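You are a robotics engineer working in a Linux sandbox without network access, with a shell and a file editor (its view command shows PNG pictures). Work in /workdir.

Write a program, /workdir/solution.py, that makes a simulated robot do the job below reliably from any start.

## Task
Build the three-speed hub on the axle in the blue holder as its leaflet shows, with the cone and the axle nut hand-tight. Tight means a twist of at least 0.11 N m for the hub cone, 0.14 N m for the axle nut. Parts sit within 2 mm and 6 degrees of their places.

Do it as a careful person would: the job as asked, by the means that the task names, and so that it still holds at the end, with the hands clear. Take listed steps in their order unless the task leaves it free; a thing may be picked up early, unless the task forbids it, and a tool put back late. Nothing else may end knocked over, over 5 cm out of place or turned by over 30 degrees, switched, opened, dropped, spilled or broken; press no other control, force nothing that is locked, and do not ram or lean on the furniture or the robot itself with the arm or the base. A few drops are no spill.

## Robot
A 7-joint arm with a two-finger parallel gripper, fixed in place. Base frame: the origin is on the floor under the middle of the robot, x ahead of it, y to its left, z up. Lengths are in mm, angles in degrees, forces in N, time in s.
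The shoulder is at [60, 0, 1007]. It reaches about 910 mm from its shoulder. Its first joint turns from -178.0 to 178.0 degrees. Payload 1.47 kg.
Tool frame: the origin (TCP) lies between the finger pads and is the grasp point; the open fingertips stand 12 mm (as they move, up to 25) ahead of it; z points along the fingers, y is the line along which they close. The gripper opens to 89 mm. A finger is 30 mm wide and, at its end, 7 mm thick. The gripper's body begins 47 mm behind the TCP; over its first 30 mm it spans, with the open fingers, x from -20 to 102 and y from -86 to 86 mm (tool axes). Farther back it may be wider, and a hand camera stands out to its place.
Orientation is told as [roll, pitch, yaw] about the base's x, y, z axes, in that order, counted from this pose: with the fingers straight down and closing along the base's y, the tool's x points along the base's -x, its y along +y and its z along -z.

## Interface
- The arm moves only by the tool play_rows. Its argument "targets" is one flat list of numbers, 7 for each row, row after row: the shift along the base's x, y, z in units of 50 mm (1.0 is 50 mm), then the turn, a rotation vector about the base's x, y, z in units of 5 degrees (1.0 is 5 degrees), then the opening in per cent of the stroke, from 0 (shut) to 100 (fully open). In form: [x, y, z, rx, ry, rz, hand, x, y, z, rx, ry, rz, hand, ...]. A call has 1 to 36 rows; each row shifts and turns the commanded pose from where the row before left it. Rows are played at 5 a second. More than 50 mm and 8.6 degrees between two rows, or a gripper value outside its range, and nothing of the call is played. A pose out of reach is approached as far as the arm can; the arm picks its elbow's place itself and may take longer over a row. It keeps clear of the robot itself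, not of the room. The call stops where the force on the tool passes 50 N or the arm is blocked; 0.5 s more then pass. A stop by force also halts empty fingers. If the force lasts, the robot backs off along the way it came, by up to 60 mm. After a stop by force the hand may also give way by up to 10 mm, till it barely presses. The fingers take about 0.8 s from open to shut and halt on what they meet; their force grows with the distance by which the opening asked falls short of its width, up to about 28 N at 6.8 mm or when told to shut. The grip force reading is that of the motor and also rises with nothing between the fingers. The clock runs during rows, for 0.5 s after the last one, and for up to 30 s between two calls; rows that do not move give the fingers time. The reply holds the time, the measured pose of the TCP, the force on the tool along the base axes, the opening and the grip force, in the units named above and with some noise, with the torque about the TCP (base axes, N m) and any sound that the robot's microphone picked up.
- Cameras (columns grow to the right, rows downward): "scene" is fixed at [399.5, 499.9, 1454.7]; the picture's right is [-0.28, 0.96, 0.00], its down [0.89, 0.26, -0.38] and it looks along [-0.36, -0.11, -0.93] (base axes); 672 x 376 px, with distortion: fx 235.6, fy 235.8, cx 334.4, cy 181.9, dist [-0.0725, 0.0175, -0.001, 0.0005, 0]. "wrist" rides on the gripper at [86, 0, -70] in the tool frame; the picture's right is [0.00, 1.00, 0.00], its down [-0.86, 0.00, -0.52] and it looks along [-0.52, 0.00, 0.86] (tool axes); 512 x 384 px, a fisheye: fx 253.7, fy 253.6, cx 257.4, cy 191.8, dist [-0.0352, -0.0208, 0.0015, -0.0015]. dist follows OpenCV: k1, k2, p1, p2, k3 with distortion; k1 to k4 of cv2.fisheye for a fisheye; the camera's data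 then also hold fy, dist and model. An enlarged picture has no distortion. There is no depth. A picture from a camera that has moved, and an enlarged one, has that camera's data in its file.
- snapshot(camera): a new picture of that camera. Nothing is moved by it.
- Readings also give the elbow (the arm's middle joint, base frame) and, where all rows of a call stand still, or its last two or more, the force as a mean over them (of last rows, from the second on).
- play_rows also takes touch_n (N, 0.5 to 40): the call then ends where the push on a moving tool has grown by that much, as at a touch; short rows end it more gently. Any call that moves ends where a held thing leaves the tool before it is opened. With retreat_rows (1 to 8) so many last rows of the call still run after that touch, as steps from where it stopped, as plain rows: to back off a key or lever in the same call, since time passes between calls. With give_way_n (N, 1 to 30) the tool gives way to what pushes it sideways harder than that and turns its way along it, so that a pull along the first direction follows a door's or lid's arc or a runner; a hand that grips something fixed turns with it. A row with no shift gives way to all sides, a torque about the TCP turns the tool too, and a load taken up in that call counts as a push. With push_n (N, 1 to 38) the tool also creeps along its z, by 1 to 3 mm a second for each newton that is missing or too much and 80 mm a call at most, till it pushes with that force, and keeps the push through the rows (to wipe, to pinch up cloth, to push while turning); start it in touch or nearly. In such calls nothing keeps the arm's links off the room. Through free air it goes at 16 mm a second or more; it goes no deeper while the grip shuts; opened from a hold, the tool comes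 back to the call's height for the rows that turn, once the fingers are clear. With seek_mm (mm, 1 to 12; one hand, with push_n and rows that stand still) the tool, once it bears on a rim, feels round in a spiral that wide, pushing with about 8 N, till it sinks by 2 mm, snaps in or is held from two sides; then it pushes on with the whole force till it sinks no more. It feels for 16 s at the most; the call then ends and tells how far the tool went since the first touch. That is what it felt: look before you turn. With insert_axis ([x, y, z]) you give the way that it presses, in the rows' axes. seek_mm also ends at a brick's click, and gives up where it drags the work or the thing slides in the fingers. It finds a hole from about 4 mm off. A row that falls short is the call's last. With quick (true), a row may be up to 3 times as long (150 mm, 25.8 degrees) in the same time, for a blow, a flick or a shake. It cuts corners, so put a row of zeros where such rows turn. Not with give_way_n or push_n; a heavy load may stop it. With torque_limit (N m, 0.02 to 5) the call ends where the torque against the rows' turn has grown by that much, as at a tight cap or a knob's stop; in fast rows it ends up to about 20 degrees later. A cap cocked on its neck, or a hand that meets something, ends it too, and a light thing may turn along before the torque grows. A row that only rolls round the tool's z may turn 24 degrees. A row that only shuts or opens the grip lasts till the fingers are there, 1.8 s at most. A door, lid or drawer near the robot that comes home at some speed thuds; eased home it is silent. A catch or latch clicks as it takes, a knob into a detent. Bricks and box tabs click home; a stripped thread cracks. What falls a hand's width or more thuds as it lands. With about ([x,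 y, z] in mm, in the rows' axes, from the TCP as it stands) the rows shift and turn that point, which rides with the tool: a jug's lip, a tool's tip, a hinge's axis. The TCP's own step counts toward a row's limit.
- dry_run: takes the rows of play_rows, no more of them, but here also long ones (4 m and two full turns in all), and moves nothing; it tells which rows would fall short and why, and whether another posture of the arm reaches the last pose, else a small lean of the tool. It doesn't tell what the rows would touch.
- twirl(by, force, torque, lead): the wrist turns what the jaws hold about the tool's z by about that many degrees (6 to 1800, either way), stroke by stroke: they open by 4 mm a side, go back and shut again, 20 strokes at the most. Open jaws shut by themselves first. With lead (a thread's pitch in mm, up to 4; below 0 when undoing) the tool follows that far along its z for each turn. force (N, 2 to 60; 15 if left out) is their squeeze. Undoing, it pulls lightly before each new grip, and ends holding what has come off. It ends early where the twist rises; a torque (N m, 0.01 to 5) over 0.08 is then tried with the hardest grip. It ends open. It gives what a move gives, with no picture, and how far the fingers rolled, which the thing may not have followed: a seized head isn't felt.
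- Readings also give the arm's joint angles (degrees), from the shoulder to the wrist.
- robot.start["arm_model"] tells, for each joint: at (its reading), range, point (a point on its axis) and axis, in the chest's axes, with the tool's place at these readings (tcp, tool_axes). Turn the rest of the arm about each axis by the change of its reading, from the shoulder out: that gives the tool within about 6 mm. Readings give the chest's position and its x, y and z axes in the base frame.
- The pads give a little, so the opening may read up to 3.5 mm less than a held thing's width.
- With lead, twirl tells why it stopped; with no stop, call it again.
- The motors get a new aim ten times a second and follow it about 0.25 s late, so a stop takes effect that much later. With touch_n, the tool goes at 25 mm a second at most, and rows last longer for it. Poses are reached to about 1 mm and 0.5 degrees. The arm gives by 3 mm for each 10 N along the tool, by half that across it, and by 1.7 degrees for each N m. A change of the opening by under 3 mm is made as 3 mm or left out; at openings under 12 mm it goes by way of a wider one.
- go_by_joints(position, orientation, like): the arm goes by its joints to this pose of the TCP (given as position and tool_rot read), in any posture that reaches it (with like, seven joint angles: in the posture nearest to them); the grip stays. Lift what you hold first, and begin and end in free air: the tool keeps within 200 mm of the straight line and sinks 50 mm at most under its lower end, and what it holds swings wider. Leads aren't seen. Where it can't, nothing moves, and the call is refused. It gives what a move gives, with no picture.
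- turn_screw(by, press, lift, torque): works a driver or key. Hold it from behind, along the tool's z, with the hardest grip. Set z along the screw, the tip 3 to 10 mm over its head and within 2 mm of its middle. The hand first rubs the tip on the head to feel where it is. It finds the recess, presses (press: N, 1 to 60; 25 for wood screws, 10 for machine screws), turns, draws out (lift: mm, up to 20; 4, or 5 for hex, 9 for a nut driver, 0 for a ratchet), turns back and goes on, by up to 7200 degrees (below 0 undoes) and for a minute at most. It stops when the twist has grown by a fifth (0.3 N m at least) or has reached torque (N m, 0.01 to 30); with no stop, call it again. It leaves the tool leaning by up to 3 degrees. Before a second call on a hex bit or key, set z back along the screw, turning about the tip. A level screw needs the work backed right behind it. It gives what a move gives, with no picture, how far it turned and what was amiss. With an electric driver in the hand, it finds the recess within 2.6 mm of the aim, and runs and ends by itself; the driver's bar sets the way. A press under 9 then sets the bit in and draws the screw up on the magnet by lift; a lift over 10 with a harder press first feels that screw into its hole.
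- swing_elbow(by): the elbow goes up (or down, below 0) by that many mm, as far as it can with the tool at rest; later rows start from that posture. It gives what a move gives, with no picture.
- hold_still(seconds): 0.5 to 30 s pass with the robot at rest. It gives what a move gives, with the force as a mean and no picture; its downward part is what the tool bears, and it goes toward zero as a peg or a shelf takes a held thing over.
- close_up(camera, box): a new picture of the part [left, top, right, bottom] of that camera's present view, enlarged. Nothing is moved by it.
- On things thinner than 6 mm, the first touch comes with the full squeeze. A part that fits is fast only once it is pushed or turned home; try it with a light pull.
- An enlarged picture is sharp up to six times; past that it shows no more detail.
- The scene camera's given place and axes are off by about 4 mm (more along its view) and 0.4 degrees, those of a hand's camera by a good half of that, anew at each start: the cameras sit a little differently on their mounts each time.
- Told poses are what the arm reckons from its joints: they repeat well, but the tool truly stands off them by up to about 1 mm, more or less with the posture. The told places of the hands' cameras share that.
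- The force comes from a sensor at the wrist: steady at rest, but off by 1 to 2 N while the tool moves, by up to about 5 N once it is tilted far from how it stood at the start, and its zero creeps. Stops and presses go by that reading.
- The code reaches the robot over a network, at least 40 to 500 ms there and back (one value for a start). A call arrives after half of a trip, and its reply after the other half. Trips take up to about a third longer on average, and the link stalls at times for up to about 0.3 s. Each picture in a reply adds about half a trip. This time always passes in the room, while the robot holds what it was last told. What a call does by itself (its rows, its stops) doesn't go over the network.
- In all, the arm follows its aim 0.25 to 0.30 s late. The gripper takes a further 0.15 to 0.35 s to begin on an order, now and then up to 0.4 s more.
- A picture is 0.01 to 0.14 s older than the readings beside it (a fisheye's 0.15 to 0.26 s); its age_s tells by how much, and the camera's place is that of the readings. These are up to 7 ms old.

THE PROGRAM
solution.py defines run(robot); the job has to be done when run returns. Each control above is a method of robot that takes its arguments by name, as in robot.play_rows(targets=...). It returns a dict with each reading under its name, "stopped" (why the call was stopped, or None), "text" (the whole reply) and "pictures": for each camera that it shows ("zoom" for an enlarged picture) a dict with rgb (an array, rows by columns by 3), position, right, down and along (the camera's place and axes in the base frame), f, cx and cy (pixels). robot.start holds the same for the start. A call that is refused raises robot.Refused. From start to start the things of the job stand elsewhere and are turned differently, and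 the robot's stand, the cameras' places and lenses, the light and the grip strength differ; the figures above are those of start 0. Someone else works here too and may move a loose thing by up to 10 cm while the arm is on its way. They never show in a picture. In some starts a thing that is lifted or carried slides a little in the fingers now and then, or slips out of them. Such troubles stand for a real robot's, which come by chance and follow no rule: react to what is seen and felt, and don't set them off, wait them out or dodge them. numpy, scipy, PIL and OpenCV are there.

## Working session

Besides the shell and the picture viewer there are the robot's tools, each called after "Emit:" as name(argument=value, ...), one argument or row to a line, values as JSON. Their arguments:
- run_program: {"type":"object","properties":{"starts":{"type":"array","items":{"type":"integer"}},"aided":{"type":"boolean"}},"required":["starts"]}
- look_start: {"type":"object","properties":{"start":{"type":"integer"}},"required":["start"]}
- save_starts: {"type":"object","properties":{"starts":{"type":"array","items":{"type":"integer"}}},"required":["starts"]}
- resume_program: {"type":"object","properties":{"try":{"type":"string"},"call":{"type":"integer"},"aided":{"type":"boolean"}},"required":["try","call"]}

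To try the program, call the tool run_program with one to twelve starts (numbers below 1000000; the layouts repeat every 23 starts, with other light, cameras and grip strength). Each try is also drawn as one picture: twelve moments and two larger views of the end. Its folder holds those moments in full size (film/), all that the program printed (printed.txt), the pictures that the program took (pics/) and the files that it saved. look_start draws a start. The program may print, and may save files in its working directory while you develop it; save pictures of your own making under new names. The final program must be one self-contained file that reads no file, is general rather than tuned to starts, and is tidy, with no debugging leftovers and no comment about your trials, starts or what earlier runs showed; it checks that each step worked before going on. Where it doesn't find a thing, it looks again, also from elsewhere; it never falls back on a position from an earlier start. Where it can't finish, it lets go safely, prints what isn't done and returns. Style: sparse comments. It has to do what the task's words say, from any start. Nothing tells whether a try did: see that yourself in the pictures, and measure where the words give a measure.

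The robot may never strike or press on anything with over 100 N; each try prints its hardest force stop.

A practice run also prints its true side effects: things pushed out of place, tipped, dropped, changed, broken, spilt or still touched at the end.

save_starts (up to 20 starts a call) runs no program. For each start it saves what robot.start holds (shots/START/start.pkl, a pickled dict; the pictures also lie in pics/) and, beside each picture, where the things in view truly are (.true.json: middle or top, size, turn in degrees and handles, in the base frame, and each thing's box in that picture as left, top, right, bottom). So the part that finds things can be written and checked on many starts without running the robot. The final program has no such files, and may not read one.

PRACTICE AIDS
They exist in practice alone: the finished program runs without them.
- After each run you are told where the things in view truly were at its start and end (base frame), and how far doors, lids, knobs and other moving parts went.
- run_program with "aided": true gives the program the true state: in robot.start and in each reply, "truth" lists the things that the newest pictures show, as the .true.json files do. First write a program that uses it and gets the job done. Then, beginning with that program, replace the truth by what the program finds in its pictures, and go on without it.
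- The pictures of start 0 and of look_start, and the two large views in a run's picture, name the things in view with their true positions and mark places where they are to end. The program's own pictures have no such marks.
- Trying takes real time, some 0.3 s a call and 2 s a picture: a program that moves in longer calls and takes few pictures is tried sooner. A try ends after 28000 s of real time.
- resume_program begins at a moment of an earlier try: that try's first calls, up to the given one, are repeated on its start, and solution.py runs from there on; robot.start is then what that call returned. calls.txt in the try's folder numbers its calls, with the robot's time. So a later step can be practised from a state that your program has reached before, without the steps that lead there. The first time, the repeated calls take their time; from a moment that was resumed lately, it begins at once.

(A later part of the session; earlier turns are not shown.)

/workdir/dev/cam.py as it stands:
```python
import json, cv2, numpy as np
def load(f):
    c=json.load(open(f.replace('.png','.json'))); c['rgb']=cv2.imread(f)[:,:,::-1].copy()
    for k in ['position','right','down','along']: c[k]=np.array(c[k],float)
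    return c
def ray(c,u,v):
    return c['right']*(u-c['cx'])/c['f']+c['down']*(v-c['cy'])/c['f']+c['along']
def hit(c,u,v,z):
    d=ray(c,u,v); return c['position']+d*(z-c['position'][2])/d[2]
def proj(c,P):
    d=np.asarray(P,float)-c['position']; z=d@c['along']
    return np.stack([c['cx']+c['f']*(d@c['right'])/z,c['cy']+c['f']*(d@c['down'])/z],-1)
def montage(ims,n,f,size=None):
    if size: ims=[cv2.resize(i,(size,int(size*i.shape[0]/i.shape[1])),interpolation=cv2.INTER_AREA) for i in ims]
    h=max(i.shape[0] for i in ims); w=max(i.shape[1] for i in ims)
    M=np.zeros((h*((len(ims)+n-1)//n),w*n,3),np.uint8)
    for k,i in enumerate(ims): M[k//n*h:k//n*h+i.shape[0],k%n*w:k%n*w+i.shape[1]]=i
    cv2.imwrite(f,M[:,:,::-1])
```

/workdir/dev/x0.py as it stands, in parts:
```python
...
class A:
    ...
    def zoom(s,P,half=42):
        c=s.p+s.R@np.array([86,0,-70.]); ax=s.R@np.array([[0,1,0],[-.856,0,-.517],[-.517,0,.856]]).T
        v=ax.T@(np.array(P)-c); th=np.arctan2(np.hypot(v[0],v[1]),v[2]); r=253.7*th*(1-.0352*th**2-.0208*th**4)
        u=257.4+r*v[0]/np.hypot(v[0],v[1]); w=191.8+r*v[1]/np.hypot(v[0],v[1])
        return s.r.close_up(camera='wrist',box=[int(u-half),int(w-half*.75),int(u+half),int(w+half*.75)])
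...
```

```bash
cd /workdir/dev; cat src/00_head.py src/05_log.py src/10_shape.py src/20_parts.py
```

```text
"""Builds the three-speed hub on the axle in the blue holder, in the order of its leaflet.

Lengths are in mm and angles in degrees. A part's pose is [x, y, z of its foot, yaw, lean about x, lean about y].
"""
from functools import cached_property

import cv2
import numpy as np
from scipy.optimize import least_squares
from scipy.spatial.transform import Rotation

UP = np.array([0.0, 0.0, 1.0])


def vec(*values):
    return np.array(values, float)


def turn(rotvec):
    return Rotation.from_rotvec(rotvec, degrees=True).as_matrix()


def turn_between(start, end):
    return Rotation.from_matrix(end @ start.T).as_rotvec(degrees=True)


def wrap(angle, period=360.0):
    return (angle + period / 2) % period - period / 2


def bearing(v):
    return np.degrees(np.arctan2(v[1], v[0]))


def heading(angle):
    return vec(np.cos(np.radians(angle)), np.sin(np.radians(angle)), 0)


def apart(a, b):
    return np.hypot(a[0] - b[0], a[1] - b[1])


def axes_of(pose):
    return turn([pose[4], pose[5], 0]) @ turn([0, 0, pose[3]])


def lean_of(pose):
    return np.hypot(pose[4], pose[5])


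def pose_from(origin, axes):
    hinge = np.cross(UP, axes[:, 2])
    size = np.linalg.norm(hinge)
    lean = (hinge / size if size > 1e-9 else vec(1, 0, 0)) * np.degrees(np.arctan2(size, axes[2, 2]))
    return vec(*origin, bearing(turn(-lean) @ axes[:, 0]), lean[0], lean[1])


_LOG = []


def log(*items):
    if not _LOG:
        _LOG.append(open("log.txt", "w"))
    def show(item):
        if isinstance(item, (np.ndarray, list, tuple)):
            return "[" + " ".join(show(v) for v in item) + "]"
        return f"{item:.2f}" if isinstance(item, (float, np.floating)) else str(item)
    print(*map(show, items), file=_LOG[0], flush=True)


# ---- Shapes ----

def circle(radius, at=(0, 0)):
    a = np.linspace(0, 2 * np.pi, 120, endpoint=False)
    return np.c_[np.cos(a), np.sin(a)] * radius + at


def repeated(corners, count):
    return np.vstack([np.array(corners) @ turn([0, 0, 360 * k / count])[:2, :2].T for k in range(count)])


def teeth(count, root, tip, root_width, tip_width):
    return repeated([(root, -root_width / 2), (tip, -tip_width / 2), (tip, tip_width / 2), (root, root_width / 2)],
                    count)


def hexagon(flats, at=(0, 0)):
    return repeated([(flats / 2, flats / 12 ** 0.5)], 6) + at


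class Shape:
    """Edge model: rims are (radius or outline, z); tubes (bore, radius, foot, top[, x, y]) give sides and hide."""

    def __init__(self, rims, tubes, fold=0, spacing=0.8):
        self.fold = fold
        self.spacing = spacing
        self.tubes = np.array([(*tube, 0, 0)[:6] for tube in tubes], float)
        points, tangents = [], []
        for outline, z in rims:
            ring = circle(outline) if np.isscalar(outline) else outline
            steps = np.roll(ring, -1, 0) - ring
            lengths = np.linalg.norm(steps, axis=1)
            ends = np.cumsum(lengths)
            count = int(ends[-1] / spacing)
            along = (np.arange(count) + 0.5) * ends[-1] / count
            i = np.searchsorted(ends, along)
            way = steps[i] / lengths[i, None]
            points.append(np.c_[ring[i] + way * (along - ends[i] + lengths[i])[:, None], np.full(count, z)])
            tangents.append(np.c_[way, np.zeros(count)])
        self.points, self.tangents = np.vstack(points), np.vstack(tangents)
        self.radius = np.hypot(*self.points[:, :2].T).max()
        self.height = self.points[:, 2].max()

    def hides(self, points, eye):
        """Which of the points the shape hides from the eye, all in its own frame."""
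        rays = eye - points
        rays /= np.linalg.norm(rays, axis=1)[:, None]
        rise = np.where(np.abs(rays[:, 2]) < 1e-6, 1e-6, rays[:, 2])
        flat = (rays[:, :2] ** 2).sum(1) + 1e-12
        hidden = np.zeros(len(points), bool)
        for bore, radius, foot, top, x, y in self.tubes:
            off = points[:, :2] - (x, y)
            middle = -(off * rays[:, :2]).sum(1) / flat
            miss = (off ** 2).sum(1) - flat * middle ** 2
            outer = np.sqrt(np.maximum((radius - 0.1) ** 2 - miss, 0) / flat)
            inner = np.sqrt(np.maximum((bore + 0.1) ** 2 - miss, 0) / flat)
            levels = (np.array([[foot + 0.1], [top - 0.1]]) - points[:, 2]) / rise
            first, last = np.maximum(levels.min(0), 0), levels.max(0)
            for enter, leave in ((middle - outer, middle - inner), (middle + inner, middle + outer)):
                hidden |= np.minimum(leave, last) > np.maximum(enter, first) + 0.02
        return hidden

    def edges(self, eye):
        """Points and tangents of the edges that the eye sees."""
        points, tangents = [self.points], [self.tangents]
        for _, radius, foot, top, x, y in self.tubes:
            to_eye = eye[:2] - (x, y)
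            distance = np.linalg.norm(to_eye)
            heights = np.arange(foot + 0.8, top - 0.6, self.spacing * max(1, abs(eye[2] - top) / distance))
            if distance < radius + 15 or not len(heights):
                continue
            for side in (-1, 1):
                at = vec(x, y, 0) + radius * heading(bearing(to_eye) + side * np.degrees(np.arccos(radius / distance)))
                points.append(at + heights[:, None] * UP)
                tangents.append(np.tile(UP, (len(heights), 1)))
        points, tangents = np.vstack(points), np.vstack(tangents)
        seen = ~self.hides(points, eye)
        return points[seen], tangents[seen]


AXLE_TOP = 151.0
PINS = [14.85 * heading(120 * k)[:2] for k in range(3)]
CORNERS = np.array([(1, 1), (-1, 1), (-1, -1), (1, -1)])
CROSS = repeated([(9.1, -2.95), (16.9, -2.95), (16.9, 2.95), (9.1, 2.95), (7.7, 5.8), (5.8, 7.7)], 4)

HOLDER = Shape([(3.35, AXLE_TOP), (4.7, 149), (11, 45.8), (11, 36), (4.6, 119.5), (CORNERS * (33.9, 47.9), 7)]
               + [(hexagon(9.8)[:, ::-1] + at, 11.3) for at in CORNERS * (25, 39)],
               [(0, 4.6, 50, 119.5), (0, 4.7, 119.5, 149), (0, 3.8, 149, 150), (0, 11, 36, 45.8)], fold=2)
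AXLE_TIP = Shape([(3.35, 0), (4.7, -2)], [(0, 4.7, -22, -2), (0, 3.8, -2, -1)], spacing=0.5)

SHAPES = {
    "small ball cage": Shape([(12.45, 3.1), (6.9, 3.1), (12.45, 1.8)], [(6.9, 12.45, 1.8, 3.1)], spacing=0.5),
    "sprocket driver": Shape([(14.9, 26.2), (5, 26.2), (18.85, 13.3), (14.9, 13.3), (teeth(18, 33.7, 38.3, 8.7, 3.8), 2.9)],
                             [(5, 14.9, 13.3, 26.2), (0, 18.85, 2.9, 13.3), (0, 33.7, 0.5, 2.9)], fold=18),
    "large ball cage": Shape([(22.15, 3.95), (15.45, 3.95), (22.15, 2.05), (15.45, 2.05)], [(15.45, 22.15, 2.05, 3.95)]),
    "ball ring": Shape([(25.35, 15), (15.45, 15), (28.7, 9.6), (28.7, 0)],
                       [(15.45, 25.35, 12, 15), (22, 25.35, 9.6, 12), (22, 28.7, 0, 9.6)]),
    "clutch sleeve": Shape([(7.45, 10.6), (7.45, 0.3), (5.85, 11), (5.15, 10)],
                           [(5.15, 7.45, 0, 10), (5.85, 7.45, 10, 10.6)], spacing=0.5),
    "sliding clutch": Shape([(CROSS, 0), (CROSS, 7.85), (5.7, 7.85), (5.05, 7.4)],
                            [(5.05, 9.6, 0, 7.4)] + [(0, 2.9, 0, 7.5, *(r * heading(90 * k)[:2]))
                                                     for k in range(4) for r in (10.5, 14)], fold=4),
    "planet carrier": Shape([(24.7, 2.65), (24.7, 0), (21.65, 5.9), (5.1, 5.9)]
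                            + [(circle(r, at), z) for at in PINS for r, z in ((1, 21.75), (2.03, 5.9))],
                            [(5.1, 24.7, 0, 2.65), (5.1, 21.65, 2.65, 5.9)] + [(0, 2.03, 5.9, 20.2, *at) for at in PINS],
                            fold=3, spacing=0.6),
    "sun gear": Shape([(teeth(16, 6.45, 8, 2, 0.6), z) for z in (0, 9)] + [(5.9, 9), (5.05, 8.25)],
                      [(5.05, 7.7, 0, 8.25)], fold=16, spacing=0.4),
    "planet gear": Shape([(teeth(14, 5.6, 7.2, 2.1, 0.6), 9), (3.05, 9), (2.25, 8.2)], [(2.25, 7.1, 0, 8.2)],
                         fold=14, spacing=0.4),
    "gear ring": Shape([(25.05, 11.6), (25.05, 0.3), (23.25, 11.6)], [(22.3, 25.05, 0, 11.6)]),
    "carrier cover": Shape([(20.35, 3.1), (20.35, 0), (10, 10.3), (5.1, 10.3)] + [(circle(2.45, at), 3.1) for at in PINS],
                           [(5.1, 20.35, 0, 3.1), (5.1, 10, 3.1, 10.3)], fold=3, spacing=0.6),
    "thrust washer": Shape([(10.95, 2.3), (5.05, 2.3), (10.95, 0.4)], [(5.05, 10.95, 0.4, 2.3)], spacing=0.5),
    "hub shell": Shape([(17.9, 67.3), (14.4, 67.3), (12.95, 66), (28.5, 57), (36.2, 53.8), (36.2, 52.2), (36.2, 6.3),
                        (36.2, 4.6)],
                       [(12.95, 17.9, 57, 66), (14.4, 17.9, 66, 67.3), (0, 28.5, 53.8, 57), (0, 36.2, 52.2, 53.8),
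                        (0, 28.4, 0, 52.2), (0, 36.2, 4.6, 6.3)], spacing=1.2),
    "hub cone": Shape([(11.35, 14.5), (11.35, 4), (4.95, 14.3)], [(4.95, 11.35, 4, 14.5)], spacing=0.5),
    "lock washer": Shape([(9.95, 1.7), (5, 1.7), (9.95, 0.3)], [(5, 9.95, 0.3, 1.7)], spacing=0.5),
    "axle nut": Shape([(hexagon(16.95), 7.75), (hexagon(16.95), 0), (4.95, 7.75)], [(4.95, 8.45, 0, 7.75)],
                      fold=6, spacing=0.5),
}
```

```bash
cd /workdir/dev; cat src/30_vision.py src/40_arm.py
```

```text
# ---- Pictures ----

class View:
    """A picture with its camera; mount is the camera's true shift and turn off the told ones, in its own axes."""

    def __init__(self, picture, mount=np.zeros(6)):
        self.picture = picture
        self.rgb = np.asarray(picture["rgb"])
        self.focal = picture["f"]
        self.centre = vec(picture["cx"], picture["cy"])
        told = np.array([picture["right"], picture["down"], picture["along"]], float).T
        self.told_axes = Rotation.from_matrix(told).as_matrix()
        self.screens = []
        self.fields = {}
        self.remount(mount)

    def remount(self, mount):
        self.eye = np.array(self.picture["position"], float) + self.told_axes @ mount[:3]
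        self.axes = self.told_axes @ turn(mount[3:])

    def project(self, points):
        local = (points - self.eye) @ self.axes
        flat, depth = local[..., :2], local[..., 2:]
        k = self.picture.get("dist")
        if k is None:
            return self.centre + self.focal * flat / np.maximum(depth, 1e-3)
        side = np.linalg.norm(flat, axis=-1, keepdims=True) + 1e-9
        angle = np.arctan2(side, depth)
        r = angle if self.picture["model"] == "fisheye" else np.tan(np.minimum(angle, 1.3))
        r = np.where(angle < 1.2, r * (1 + k[0] * r ** 2 + k[1] * r ** 4), 9)
        return self.centre + self.focal * flat / side * r

    def on_level(self, pixel, z):
        ray = self.axes @ vec(*((pixel - self.centre) / self.focal), 1)
        return self.eye + ray * (z - self.eye[2]) / ray[2]

    def scale_at(self, point):
        return self.focal / ((point - self.eye) @ self.axes[:, 2])

    def shows(self, points, margin=3):
        pixels = self.project(points)
        seen = ((pixels > margin) & (pixels < np.array(self.rgb.shape[1::-1]) - 1 - margin)).all(-1)
        for screen in self.screens:
            seen &= ~screen(points, self.eye)
        return seen

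    def sample(self, image, pixels):
        grid = np.asarray(pixels, np.float32)
        grid = grid if grid.ndim == 3 else grid[None]
        values = cv2.remap(image, grid, None, cv2.INTER_LINEAR, borderMode=cv2.BORDER_REPLICATE)
        return values if np.ndim(pixels) == 3 else values[0]

    @cached_property
    def tones(self):
        smooth = cv2.GaussianBlur(self.rgb.astype(np.float32), (0, 0), 0.7)
        return np.log(smooth + 20)

    def field(self, shrink):
        """Edge directions as doubled angles, of length near 1 on any clear edge."""
        if shrink not in self.fields:
            image = cv2.GaussianBlur(self.tones, (0, 0), 0.5 * shrink)[::shrink, ::shrink]
            gx, gy = cv2.Scharr(image, -1, 1, 0) / 32, cv2.Scharr(image, -1, 0, 1) / 32
            xx, yy, xy = (gx * gx).mean(2), (gy * gy).mean(2), (gx * gy).mean(2)
            power = xx + yy
            floor = 0.012 ** 2 + 3 * np.median(power) + 0.35 * cv2.GaussianBlur(power, (0, 0), 1.5)
            self.fields[shrink] = np.dstack([xx - yy, 2 * xy]) / (power + floor)[..., None]
        return self.fields[shrink]

    def outline(self, shape, pose):
        """The shape's edges in this picture: own-frame points, pixels and normals."""
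        axes = axes_of(pose)
        points, tangents = shape.edges((self.eye - pose[:3]) @ axes)
        world = points @ axes.T + pose[:3]
        seen = self.shows(world)
        pixels = self.project(world[seen])
        way = self.project(world[seen] + 0.1 * tangents[seen] @ axes.T) - pixels
        way /= np.linalg.norm(way, axis=1)[:, None] + 1e-9
        return points[seen], pixels, way[:, ::-1] * (1, -1)

    def shrink_at(self, point):
        return max(1, int(round(self.scale_at(point) / 3.5)))

    def agreement(self, shape, pose):
        """Share of the shape's edges that the picture shows."""
        _, pixels, normals = self.outline(shape, pose)
        if len(pixels) < 20:
            return 0.0
        shrink = self.shrink_at(pose[:3])
        return float((self.sample(self.field(shrink), pixels / shrink) * doubled(normals)).sum(1).mean())

    def nearest_edges(self, pixels, normals, reach):
        """Distance along each normal to the best edge near by, and how clear that edge is."""
        steps = np.arange(-np.ceil(reach) - 1.5, np.ceil(reach) + 2, 0.5)
        lines = pixels[:, None] + steps[:, None] * normals[:, None]
        side = normals[:, None, ::-1] * (1, -1)
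        profile = sum(self.sample(self.tones, lines + k * side) for k in (-1, 0, 1)) / 3
        slope = np.sqrt(((profile[:, 4:] - profile[:, :-4]) ** 2).mean(2)) / 2
        before, here, after, steps = slope[:, :-2], slope[:, 1:-1], slope[:, 2:], steps[3:-3]
        merit = np.sqrt(here) * ((here >= before) & (here > after)) * np.exp(-(steps / reach) ** 2)
        row, best = np.arange(len(pixels)), merit.argmax(1)
        before, here, after = before[row, best], here[row, best], after[row, best]
        fine = np.clip(0.25 * (after - before) / np.maximum(2 * here - before - after, 1e-6), -0.25, 0.25)
        return steps[best] + fine, (merit[row, best] > 0) * here ** 2 / (here ** 2 + 0.025 ** 2)


def doubled(normals):
    return np.c_[normals[:, 0] ** 2 - normals[:, 1] ** 2, 2 * normals[:, 0] * normals[:, 1]].astype(np.float32)


def slide(view, shape, pose, reach):
    """Slides the shape over its level, up to reach; gives the best agreement and pose."""
    _, pixels, normals = view.outline(shape, pose)
    if len(pixels) < 20:
        return 0.0, pose
    middle = pose[:3] + axes_of(pose)[:, 2] * shape.points[:, 2].mean()
    shrink = view.shrink_at(middle)
    span = int(np.ceil(reach * view.scale_at(middle) / shrink))
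    field = np.pad(view.field(shrink).transpose(2, 0, 1), ((0, 0), (span, span + 1), (span, span + 1)))
    size = 2 * span + 1
    total = np.zeros((size, size), np.float32)
    for (u, v), (a, b) in zip(np.rint(pixels / shrink).astype(int).tolist(), doubled(normals).tolist()):
        total += a * field[0, v:v + size, u:u + size] + b * field[1, v:v + size, u:u + size]
    v, u = np.unravel_index(total.argmax(), total.shape)
    moved = pose.copy()
    moved[:3] += view.on_level(view.project(middle) + shrink * vec(u - span, v - span), middle[2]) - middle
    return float(total[v, u]) / len(pixels), moved


def adjust(sightings, start, slack, place, reaches=(0.7, 0.5, 0.35, 0.25, 0.25)):
    """Fits numbers to the edges of (view, shape) pairs. place(numbers) gives the pose for each pair;
    slack is how far each number is likely to be off its start."""
    slack = np.array(slack, float)
    numbers, free = np.array(start, float), np.flatnonzero(slack)
    for reach in reaches:
        marks, gaps, weights = [], [], []
        for (view, shape), pose in zip(sightings, place(numbers)):
            points, pixels, normals = view.outline(shape, pose)
            scale = view.scale_at(pose[:3])
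            marks.append((view, points, normals / scale))
            if len(points):
                width = max(reach * scale, 1.2)
                gap, weight = view.nearest_edges(pixels, normals, 1.5 * width)
                gaps.append(gap / scale)
                weights.append(weight / (1 + (1.5 * gap / width) ** 2) ** 2)
        if not gaps:
            break

        def across(trial):
            return np.concatenate([(view.project(points @ axes_of(pose).T + pose[:3]) * normals).sum(1)
                                   for (view, points, normals), pose in zip(marks, place(trial))])

        base = across(numbers)
        slopes = np.array([(across(numbers + 0.01 * np.eye(len(numbers))[i]) - base) / 0.01 for i in free])
        weighted = slopes * np.concatenate(weights) / 0.25 ** 2
        firm = slack[free] ** -2.0
        numbers[free] += np.linalg.solve(weighted @ slopes.T + np.diag(firm),
                                         weighted @ np.concatenate(gaps) + firm * (start - numbers)[free])
    place(numbers)
    return numbers


def refine(views, shape, pose, slack=(3, 3, 0, 5, 0, 0)):
    slack = np.array(slack) * (1, 1, 1, shape.fold > 0, 1, 1)
    pose = adjust([(view, shape) for view in views], pose, slack, lambda numbers: [numbers] * len(views))
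    return np.mean([view.agreement(shape, pose) for view in views]), pose


def yaw_trials(shape, pose):
    if not shape.fold:
        return [pose]
    count = int(np.clip(2 * np.pi * shape.radius / shape.fold / 0.6, 5, 24))
    return [pose + vec(0, 0, 0, 360 / shape.fold * k / count, 0, 0) for k in range(count)]


def best_of(results):
    return max(results, key=lambda result: result[0])


def match(view, shape, pose, reach, any_yaw=True, slack=(3, 3, 0, 5, 0, 0)):
    trials = yaw_trials(shape, pose) if any_yaw else [pose]
    return refine([view], shape, best_of(slide(view, shape, trial, reach) for trial in trials)[1], slack)


def solve_mount(views, shape, poses, level):
    """The camera mount under which all views agree on one pose of the shape on that level; gives both."""
    marks = shape.points[::10]
    seen = [view.project(marks @ axes_of(pose).T + pose[:3]) for view, pose in zip(views, poses)]
    start = np.r_[np.mean(poses, 0)[:2], level, poses[0][3], np.zeros(8)]
    slack = vec(20, 20, 0.01, 10, 0.1, 0.1, 2.5, 2.5, 2.5, 0.3, 0.3, 0.3)

    def place(numbers):
        for view in views:
            view.remount(numbers[6:])
        return [numbers[:6]] * len(views)

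    def misfit(numbers):
        world = marks @ axes_of(place(numbers)[0]).T + numbers[:3]
        return np.concatenate([(view.project(world) - pixels).ravel() / 3 for view, pixels in zip(views, seen)]
                              + [(numbers - start) / slack])

    numbers = adjust([(view, shape) for view in views], least_squares(misfit, start).x, slack, place)
    return numbers[6:], numbers[:6]


# ---- Arm ----

CAMERA = vec(86, 0, -70)
PALM = 47.0
STROKE = 88.8


class Trouble(Exception):
    pass


def tip_reach(width):
    """How far the fingertips stand ahead of the TCP at this opening."""
    return np.sqrt(54.67 ** 2 - ((width - 18.8) / 2) ** 2) - 29.87


def hand_axes(facing, lean=0.0):
    """Fingers down with the camera on the side of facing; lean swings the fingertips to that side."""
    return turn([0, 0, facing]) @ turn([0, -lean, 0]) @ np.diag([1.0, -1.0, -1.0])


class Arm:
    def __init__(self, robot):
        self.robot = robot
        self.mount = np.zeros(6)
        self.note(robot.start)
        self.aim, self.aim_axes = self.at.copy(), self.axes.copy()
        self.opening = STROKE
        joints = np.array(robot.start["arm_model"]["point"])
        self.shoulder = joints[0] + robot.start["chest position"]
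        self.span = np.linalg.norm(joints[3] - joints[1]) + np.linalg.norm(joints[5] - joints[3])
        hand = np.array(robot.start["arm_model"]["tcp"]) - joints[5]
        self.hand_length = abs(hand @ robot.start["arm_model"]["axis"][6])
        self.hand_offset = np.sqrt(hand @ hand - self.hand_length ** 2)

    def note(self, reply):
        self.reply = reply
        self.at = np.array(reply["position"], float)
        self.axes = Rotation.from_euler("xyz", reply["tool_rot"], degrees=True).as_matrix() @ hand_axes(180)
        self.force = np.array(reply["force"], float)
        self.width = reply["grip_width"]
        self.joints = reply["joint angles"]
        self.stopped = reply["stopped"]

    def call(self, control, **arguments):
        """Runs a control after which the commanded pose is where the tool stands."""
        self.note(getattr(self.robot, control)(**arguments))
        self.aim, self.aim_axes = self.at.copy(), self.axes.copy()

    def outward(self, point):
        return bearing(point[:2] - self.shoulder[:2])

    def wrist_angle(self, at, axes):
        return wrap(self.outward(at - self.hand_length * axes[:, 2]) - bearing(axes[:, 1]) - 90)

    def stretch(self, at, axes):
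        """Distance from the shoulder to the wrist."""
        flange = at - self.hand_length * axes[:, 2] - self.shoulder
        along = flange @ axes[:, 2]
        return np.hypot(along, np.sqrt(max(flange @ flange - along ** 2, 0)) - self.hand_offset)

    def reaches(self, at, axes, spare=6.0):
        return 120 < self.stretch(at, axes) < self.span - spare and abs(self.wrist_angle(at, axes)) < 160

    def follow(self, poses, step=40.0, rest=0, **options):
        """Plays straight rows through (position, axes) poses; tells whether the call was stopped."""
        rows, at, axes = [], self.aim, self.aim_axes
        hand = float(np.clip(100 * self.opening / STROKE, 0, 100))
        for next_at, next_axes in poses:
            shift, swing = next_at - at, turn_between(axes, next_axes)
            count = int(max(1, np.ceil(np.linalg.norm(shift) / step), np.ceil(np.linalg.norm(swing) / 8)))
            rows += [[*(shift / count / 50), *(swing / count / 5), hand]] * count
            at, axes = next_at, next_axes
        rows += [[0, 0, 0, 0, 0, 0, hand]] * rest
        for batch in np.array_split(rows, -(-len(rows) // 36)):
            self.note(self.robot.play_rows(targets=batch.ravel().tolist(), **options))
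            if self.stopped:
                break
        if self.stopped and shift.any():
            at = at + shift * ((self.at - at) @ shift) / (shift @ shift)
        if np.linalg.norm(self.at - at) > 4 or np.linalg.norm(turn_between(self.axes, axes)) > 2:
            at, axes = self.at, self.axes
        self.aim, self.aim_axes = np.array(at, float), axes
        return bool(self.stopped)

    def move(self, at, axes=None, **options):
        return self.follow([(np.array(at, float), self.aim_axes if axes is None else axes)], **options)

    def shift(self, by, **options):
        return self.move(self.aim + by, **options)

    def trust_readings(self, share):
        self.aim = self.aim + share * (self.at - self.aim)
        self.aim_axes = turn(share * turn_between(self.aim_axes, self.axes)) @ self.aim_axes

    def swing_to(self, start, end):
        """Poses between two poses that turn the wrist the way its range allows."""
        (at, axes), (end_at, end_axes) = start, end
        facing, end_facing = bearing(axes[:, 1]) + 90, bearing(end_axes[:, 1]) + 90
        lean, end_lean = np.degrees(np.arcsin([axes[2, 0], end_axes[2, 0]]))
        rough = (wrap(self.outward(end_at) - self.outward(at))
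                 + self.wrist_angle(at, axes) - self.wrist_angle(end_at, end_axes))
        swing = rough + wrap(end_facing - facing - rough)
        count = int(max(1, np.linalg.norm(end_at - at) // 30 + 1, np.hypot(swing, end_lean - lean) // 7.5 + 1))
        return [(at + (end_at - at) * k, hand_axes(facing + swing * k, lean + (end_lean - lean) * k))
                for k in np.arange(1, count) / count] + [end]

    def grip(self, opening):
        self.opening = float(np.clip(opening, 0, STROKE))
        self.move(self.aim, rest=2)

    def settle(self, at, axes, within=0.3, tries=8):
        """Comes down on a pose until it stands there; the joints stick at shorter steps."""
        bias = np.zeros(3)
        for attempt in range(tries):
            dodge = heading(self.outward(at) + 90) * 2.0 * (attempt > 0)
            self.follow([(at + bias + dodge + 3 * UP, axes), (at + bias + 1.5 * UP, axes), (at + bias, axes)], rest=1)
            if apart(self.at, at) < within * (1 + attempt / tries):
                break
            bias -= (self.at - at) / (attempt + 1.5)

    def snapshot(self, camera):
        return View(self.robot.snapshot(camera=camera)["pictures"][camera], self.mount * (camera == "wrist"))

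    def look(self, points, margin):
        """An enlarged wrist picture round these points."""
        lens = self.robot.start["pictures"]["wrist"]
        camera_axes = self.axes @ np.array([[0, 1, 0], [-0.856, 0, -0.517], [-0.517, 0, 0.856]]).T
        wide = View(dict(lens, position=self.at + self.axes @ CAMERA, right=camera_axes[:, 0],
                         down=camera_axes[:, 1], along=camera_axes[:, 2]), self.mount)
        rim = np.vstack([camera_axes.T[:2], -camera_axes.T[:2]]) * margin
        pixels = wide.project((np.atleast_2d(points)[:, None] + rim).reshape(-1, 3))
        middle, half = (pixels.min(0) + pixels.max(0)) / 2, max(np.ptp(pixels, axis=0).max() / 2, 42)
        size = np.array(wide.rgb.shape[1::-1])
        middle = np.clip(middle, 30, size - 30)
        box = [int(v) for v in (*np.maximum(middle - half, 0), *np.minimum(middle + half, size))]
        view = View(self.robot.close_up(camera="wrist", box=box)["pictures"]["zoom"], self.mount)
        view.screens.append(self.finger_screen())
        return view

    def finger_screen(self):
        at, axes, half, tip = self.at, self.axes, self.width / 2, tip_reach(self.width)

        def hides(points, eye):
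            start = (points - at) @ axes
            rays = (eye - at) @ axes - start + 1e-9
            hidden = np.zeros(points.shape[:-1], bool)
            for near, far in ((half - 0.3, half + 14), (-half + 0.3, -half - 14)):
                a, b = (vec(-16.5, near, -60) - start) / rays, (vec(16.5, far, tip + 0.5) - start) / rays
                hidden |= np.maximum(a, b).min(-1) > np.maximum(np.minimum(a, b).max(-1), 0)
            return hidden

        return hides
```

```bash
cd /workdir/dev; cat src/50_find.py src/70_bench.py build.py lib.py t_survey.py
```

```text
# ---- Finding things ----

BENCH_GUESS = 740.0


def level_grid(origin, angle, along, across):
    a, b = np.meshgrid(along, across, indexing="ij")
    return origin + a[..., None] * heading(angle) + b[..., None] * heading(angle + 90)


def disc(radius):
    return cv2.getStructuringElement(cv2.MORPH_ELLIPSE, (2 * int(radius) + 1,) * 2)


def is_green(rgb):
    r, g, b = np.moveaxis(rgb + 3.0, -1, 0)
    return (g > 1.08 * r) & (g > 1.03 * b)


def blue_plates(view):
    """Rough poses of blue plates of the holder's size on a green mat, the likeliest first."""
    grid = level_grid(vec(0, 0, BENCH_GUESS + 10), 0, np.arange(-900, 1000, 3.0), np.arange(-950, 950, 3.0))
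    top = view.sample(view.rgb, view.project(grid)) * view.shows(grid)[..., None]
    r, g, b = np.moveaxis(top + 3.0, -1, 0)
    blue = cv2.morphologyEx(np.uint8((b > 1.35 * r) & (b > 1.15 * g)), cv2.MORPH_CLOSE, disc(3))
    count, labels, stats, _ = cv2.connectedComponentsWithStats(blue)
    plates = []
    for i in range(1, count):
        area = 9 * stats[i, 4]
        if not 2500 < area < 12000:
            continue
        blob = np.uint8(labels == i)
        green = is_green(top[cv2.dilate(blob, disc(10)) > cv2.dilate(blob, disc(3))]).mean()
        (x, y), (length, width), angle = cv2.minAreaRect(np.float32(grid[blob > 0][:, :2]))
        if green > 0.4:
            plates.append((green - abs(area / 6500 - 1), vec(x, y, BENCH_GUESS, angle + 90 * (length > width), 0, 0)))
    return [pose for _, pose in sorted(plates, key=lambda plate: -plate[0])]


# ---- The bench ----

class Bench:
    """Knows where things are, and gets the hand about among them."""

    def __init__(self, robot):
        self.arm = Arm(robot)
        self.level = BENCH_GUESS
        self.axle = None
        self.back = 0.0

    @property
    def tip(self):
        return self.axle + AXLE_TOP * UP

    def fly(self, at, axes):
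        """A straight move through free air."""
        arm = self.arm
        for _ in range(3):
            arm.follow(arm.swing_to((arm.aim, arm.aim_axes), (at, axes)), rest=1)
            if np.linalg.norm(arm.at - at) < 3 and np.linalg.norm(turn_between(arm.axes, axes)) < 1.5:
                arm.trust_readings(0.3)
                return
        raise Trouble("the arm does not get to its aim")

    def square_up(self, direction):
        """Brings the arm into its plain posture, high over the bench and facing that way."""
        at = self.arm.shoulder + 420 * heading(direction)
        self.arm.call("go_by_joints", position=[float(at[0]), float(at[1]), float(self.level + 380)],
                      orientation=[0.0, 0.0, float(wrap(direction - 180))], like=[float(direction), 0, 0, 90, 0, 90, 0])

    def overlook(self, target, distance, radius):
        """A picture of the bench round the target, from as nearly straight above as the arm reaches."""
        facing = self.arm.outward(target)
        for slant in range(0, 60, 3):
            axes = hand_axes(facing, 16 + slant)
            eye = target + distance * (np.cos(np.radians(slant)) * UP - np.sin(np.radians(slant)) * heading(facing))
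            if self.arm.reaches(eye - axes @ CAMERA, axes, 15):
                break
        self.fly(eye - axes @ CAMERA, axes)
        return self.arm.look(target, radius)

    def holder_guesses(self):
        for picture in self.arm.robot.start["pictures"].values():
            yield from blue_plates(View(picture))[:1]
        for direction in (0, 45, 90, -45, -90, 135, -135):
            try:
                self.square_up(direction)
            except self.arm.robot.Refused:
                continue
            self.fly(self.arm.aim + 60 * heading(direction), hand_axes(direction, 35))
            for camera in ("wrist", "scene"):
                yield from blue_plates(self.arm.snapshot(camera))[:1]

    def find_holder(self):
        for guess in self.holder_guesses():
            self.square_up(self.arm.outward(guess))
            view = self.overlook(guess[:3], 400, 110)
            trials = [np.r_[view.on_level(view.project(guess[:3]), guess[2] + rise), guess[3] + twist, 0, 0]
                      for rise in range(-40, 41, 10) for twist in range(-8, 9, 2)]
            score, pose = refine([view], HOLDER, best_of(slide(view, HOLDER, trial, 45) for trial in trials)[1],
                                 (5, 5, 10, 3, 0, 0))
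            log('holder', score, pose)
            if score > 0.25:
                self.axle, self.level = pose[:3], pose[2]
                self.back = self.arm.outward(pose) + wrap(pose[3] - self.arm.outward(pose), 180)
                return
        raise Trouble("the blue holder was not found")

    def calibrate(self):
        """Finds the camera's true mount from views all round the axle, and the bench's height by touch."""
        arm, views, poses = self.arm, [], []
        outward = arm.outward(self.axle)
        for side, out, aside, up in ((-135, 0, 0, 45), (-45, 10, 35, 95), (45, 10, -35, 95), (135, 0, 0, 45), (0, 0, 0, 40)):
            facing = outward + side
            self.fly(self.tip + out * heading(facing) + aside * heading(facing + 90) + up * UP, hand_axes(facing))
            view = arm.look([self.tip, self.axle + 10 * UP], 22)
            score, pose = match(view, HOLDER, np.r_[self.axle, self.back, 0, 0], 14, False, (5, 5, 8, 3, 0.5, 0.5))
            log('cal', score, pose)
            if score > 0.25:
                views.append(view)
                poses.append(pose)
                self.axle = np.mean(poses, 0)[:3]
        if len(views) < 3:
            raise Trouble("the axle was not made out")
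        arm.move(self.tip - (PALM - 12) * UP, step=10, touch_n=4)
        if not (arm.stopped or arm.shift(-25 * UP, step=1, touch_n=3)):
            raise Trouble("the axle was not felt")
        arm.move(arm.aim, rest=1)
        self.level = arm.at[2] + PALM - AXLE_TOP
        arm.shift(90 * UP)
        arm.mount, pose = solve_mount(views, HOLDER, poses, self.level)
        self.axle, self.back = pose[:3], pose[3]
        log('mount', arm.mount, pose, [view.agreement(HOLDER, pose) for view in views])

    def at(self, back, left):
        return self.axle + back * heading(self.back) + left * heading(self.back + 90)

    def survey_spots(self):
        return ([self.at(-125, left) for left in (-210, -10, 190, 390)]
                + [self.at(80, left) for left in (390, 190, -10, -210)])


import glob,sys
def source(extra=()):
    return ''.join(open(f).read() for f in sorted(glob.glob('/workdir/dev/src/*.py')))+''.join('\n\n'+open('/workdir/dev/'+f).read() for f in extra)
if __name__=='__main__':
    open('/workdir/solution.py','w').write(source(sys.argv[1:]).rstrip()+'\n')
import sys, glob, time, pickle, json
sys.path.insert(0,'/workdir/dev')
from build import source
open('/tmp/sol_dev.py','w').write(source())
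sys.path.insert(0,'/tmp')
sys.dont_write_bytecode=True
from sol_dev import *
from cam import load, montage
np.set_printoptions(precision=2,suppress=True,linewidth=160)
def overlay(view,items,crop=True,size=400,gain=1.0):
    P=[view.outline(s,p)[1] for s,p in items]; A=np.vstack(P)
    if crop and len(A):
        c=(A.min(0)+A.max(0))/2; h=(A.max(0)-A.min(0)).max()/2*1.12+4
    else: c=np.array(view.rgb.shape[1::-1])/2; h=c[0]
    k=size/(2*h); M=np.array([[k,0,size/2-k*c[0]],[0,k,size/2-k*c[1]]])
    im=cv2.warpAffine((255*(view.rgb/255.)**(1/gain)).astype('u1'),M,(size,size),flags=cv2.INTER_CUBIC)
    for px,col in zip(P,[(255,0,0),(0,255,255),(255,255,0),(255,0,255)]*20):
        for u,v in px@M[:,:2].T+M[:,2]: cv2.circle(im,(int(u*16),int(v*16)),10,col,-1,cv2.LINE_AA,4)
    return im[::-1,::-1].copy()
def label(im,t):
    cv2.putText(im,t,(3,14),cv2.FONT_HERSHEY_SIMPLEX,.45,(255,255,0),1,cv2.LINE_AA); return im
def close(V,sh,poses,sig):
    t=n=0
    for v,p in zip(V,poses):
        _,px,nr=v.outline(sh,p); sc=v.scale_at(p[:3]); g,w=v.nearest_edges(px,nr,max(2,2.5*sig*sc)); t+=(w*np.exp(-(g/sc/sig)**2)).sum(); n+=len(g)
    return t/n
def descend(f,a,steps,fixed=()):
    a=np.array(a,float); b=f(a)
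    for st in steps:
        for i in range(len(a)):
            if i in fixed: continue
            for sg in (1,-1):
                for _ in range(4):
                    c=a.copy(); c[i]+=sg*st; s=f(c)
                    if s>b: a,b=c,s
                    else: break
    return a,b
def run(robot):
    b=Bench(robot); b.find_holder(); b.calibrate()
    for s in b.survey_spots():
        b.overlook(s,390,150); log('tile',b.arm.at,b.arm.joints)
```

```bash
cd /workdir; cat dev/cam.py; ls runs; ls runs/010_start0 runs/010_start0/pics; cat runs/010_start0/log.txt; cat shots/0/pics/*scene*.true.json | head -c 1500
```

```text
import json, cv2, numpy as np
def load(f):
    c=json.load(open(f.replace('.png','.json'))); c['rgb']=cv2.imread(f)[:,:,::-1].copy()
    for k in ['position','right','down','along']: c[k]=np.array(c[k],float)
    return c
def ray(c,u,v):
    return c['right']*(u-c['cx'])/c['f']+c['down']*(v-c['cy'])/c['f']+c['along']
def hit(c,u,v,z):
    d=ray(c,u,v); return c['position']+d*(z-c['position'][2])/d[2]
def proj(c,P):
    d=np.asarray(P,float)-c['position']; z=d@c['along']
    return np.stack([c['cx']+c['f']*(d@c['right'])/z,c['cy']+c['f']*(d@c['down'])/z],-1)
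def montage(ims,n,f,size=None):
    if size: ims=[cv2.resize(i,(size,int(size*i.shape[0]/i.shape[1])),interpolation=cv2.INTER_AREA) for i in ims]
    h=max(i.shape[0] for i in ims); w=max(i.shape[1] for i in ims)
    M=np.zeros((h*((len(ims)+n-1)//n),w*n,3),np.uint8)
    for k,i in enumerate(ims): M[k//n*h:k//n*h+i.shape[0],k%n*w:k%n*w+i.shape[1]]=i
    cv2.imwrite(f,M[:,:,::-1])
002_start0
004_start4
005_start6
006_start6
007_start6
008_start6
009_start6
010_start0
010_start1
010_start2
010_start3
010_start4
010_start5
010_start6
010_start7
runs/010_start0:
calls.txt
film
film.png
log.txt
pics
printed.txt
solution.py

runs/010_start0/pics:
000_scene.json
000_scene.png
000_wrist.json
000_wrist.png
004_zoom.json
004_zoom.png
007_zoom.json
007_zoom.png
009_zoom.json
009_zoom.png
012_zoom.json
012_zoom.png
014_zoom.json
014_zoom.png
017_zoom.json
017_zoom.png
025_zoom.json
025_zoom.png
027_zoom.json
027_zoom.png
030_zoom.json
030_zoom.png
032_zoom.json
032_zoom.png
035_zoom.json
035_zoom.png
037_zoom.json
037_zoom.png
039_zoom.json
039_zoom.png
042_zoom.json
042_zoom.png
holder 0.74 [590.02 337.95 737.33 179.93 0.00 0.00]
cal 0.72 [593.05 334.93 737.33 0.03 0.07 0.10]
cal 0.73 [590.58 337.65 737.71 -0.08 -0.12 0.09]
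cal 0.69 [587.79 335.20 737.08 -0.07 -0.06 -0.08]
cal 0.72 [590.00 332.43 737.08 -0.08 0.16 0.01]
cal 0.71 [588.80 336.64 737.52 -0.05 -0.08 0.01]
mount [3.09 1.35 -3.14 -0.01 -0.06 -0.16] [590.31 335.01 740.50 0.04 0.00 0.03] [0.71 0.73 0.70 0.71 0.54]
tile [404.90 106.20 1038.30] [13.90 -36.30 2.70 142.30 1.90 58.00 -1.80]
tile [416.40 286.00 1039.40] [24.10 -16.60 13.20 126.50 5.10 54.10 -4.00]
tile [426.60 474.00 1039.10] [31.80 12.00 22.80 96.30 -5.70 56.60 3.80]
tile [419.70 642.40 1031.40] [47.90 40.30 22.60 59.10 -17.20 61.30 7.50]
tile [572.30 607.50 1005.50] [39.40 45.80 18.20 59.70 -17.60 42.60 7.70]
tile [610.00 473.50 1035.90] [31.60 39.70 16.70 57.00 -12.50 65.60 5.30]
tile [615.10 295.50 1039.10] [16.50 17.50 13.80 88.30 -5.30 58.60 3.10]
tile [607.90 112.70 1039.30] [5.70 3.20 6.10 106.40 -0.50 54.10 0.10]
{"time_s": 0.0, "things": [{"name": "small ball cage", "centre": [418.0, 605.0, 761.0], "size": [25.0, 25.0, 5.0], "yaw": -98.0, "tilt": 0, "foot_top_z": [759.0, 764.0], "box": [365, 290, 373, 300]}, {"name": "sprocket driver", "centre": [525.0, 671.0, 753.0], "size": [74.0, 74.0, 26.0], "yaw": -114.0, "tilt": 0, "foot_top_z": [740.0, 766.0], "box": [367, 328, 397, 360]}, {"name": "large ball cage", "centre": [591.0, 569.0, 743.0], "size": [44.0, 44.0, 6.0], "yaw": 91.0, "tilt": 0, "foot_top_z": [740.0, 746.0], "box": [330, 349, 348, 369]}, {"name": "ball ring", "centre": [690.0, 379.0, 747.0], "size": [58.0, 58.0, 15.0], "yaw": -100.0, "tilt": 0, "foot_top_z": [740.0, 755.0], "box": [244, 363, 268, 384]}, {"name": "clutch sleeve", "centre": [703.0, 222.0, 745.0], "size": [15.0, 15.0, 11.0], "yaw": 151.0, "tilt": 0, "foot_top_z": [740.0, 751.0], "box": [195, 356, 204, 364]}, {"name": "sliding clutch", "centre": [677.0, 510.0, 744.0], "size": [34.0, 34.0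, 8.0], "yaw": 27.0, "tilt": 0, "foot_top_z": [740.0, 748.0]}, {"name": "planet carrier", "centre": [575.0, 460.0, 751.0], "size": [50.0, 50.0, 22.0], "yaw": -56.0, "tilt": 0, "foot_top_z": [740.0, 762.0], "box": [291, 328, 310, 350]}, {"name": "sun gear", "centre": [649.0, 456.0, 744.0], "size": [15.0, 15.0, 9.0], "yaw": -156.0, "tilt": 0, "foot_top_z": [740.0, 749.0], "box": [286, 365, 293, 373]}, {"name": "planet gear", "centre": [665.0, 277.0, 744.0], "size": [14.0, 14.0, 9.0], "yaw": 56.0, "tilt": 0, "foot_top_z": [740.0, 
```

View /workdir/start0/pics/000_scene.png

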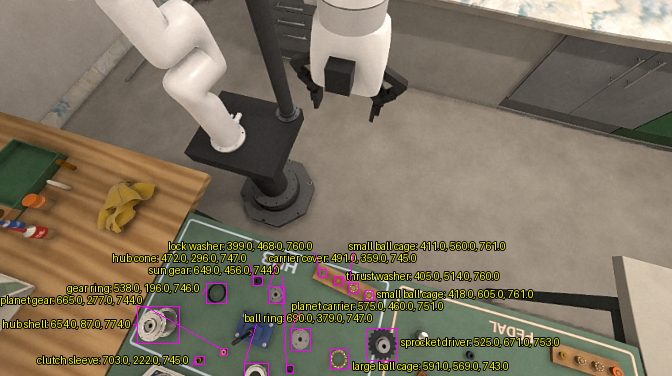

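```bash
cd /workdir/dev; cat > /tmp/m.py <<'E'
from lib import *
fs=sorted(glob.glob('/workdir/runs/010_start5/pics/*zoom.png'))[-8:]
ims=[load(f)['rgb'][::-1,::-1] for f in fs]
montage([ims[i] for i in (4,5,6,7,3,2,1,0)],4,'/tmp/a.png',500)
E
PYTHONPATH=. python3 /tmp/m.py; cat ../runs/010_start2/log.txt; tail -5 ../runs/010_start2/printed.txt; nproc; free -g
```

```text
holder 0.76 [710.21 55.18 745.42 45.02 0.00 0.00]
cal 0.75 [710.81 53.22 746.06 45.14 0.12 0.18]
cal 0.74 [711.83 54.41 746.27 45.14 -0.12 0.06]
    self.fly(self.tip + out * heading(facing) + aside * heading(facing + 90) + up * UP, hand_axes(facing))
    ~~~~~~~~^^^^^^^^^^^^^^^^^^^^^^^^^^^^^^^^^^^^^^^^^^^^^^^^^^^^^^^^^^^^^^^^^^^^^^^^^^^^^^^^^^^^^^^^^^^^^^
  File "solution.py", line 617, in fly
    raise Trouble("the arm does not get to its aim")
<run_path>.Trouble: the arm does not get to its aim
2
               total        used        free      shared  buff/cache   available
Mem:               3           0           3           0           0           3
Swap:              0           0           0Traceback (most recent call last):
  File "/tmp/m.py", line 1, in <module>
    from lib import *
  File "/workdir/dev/lib.py", line 7, in <module>
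    from sol_dev import *
  File "/tmp/sol_dev.py", line 7, in <module>
    import cv2
ModuleNotFoundError: No module named 'cv2'
```

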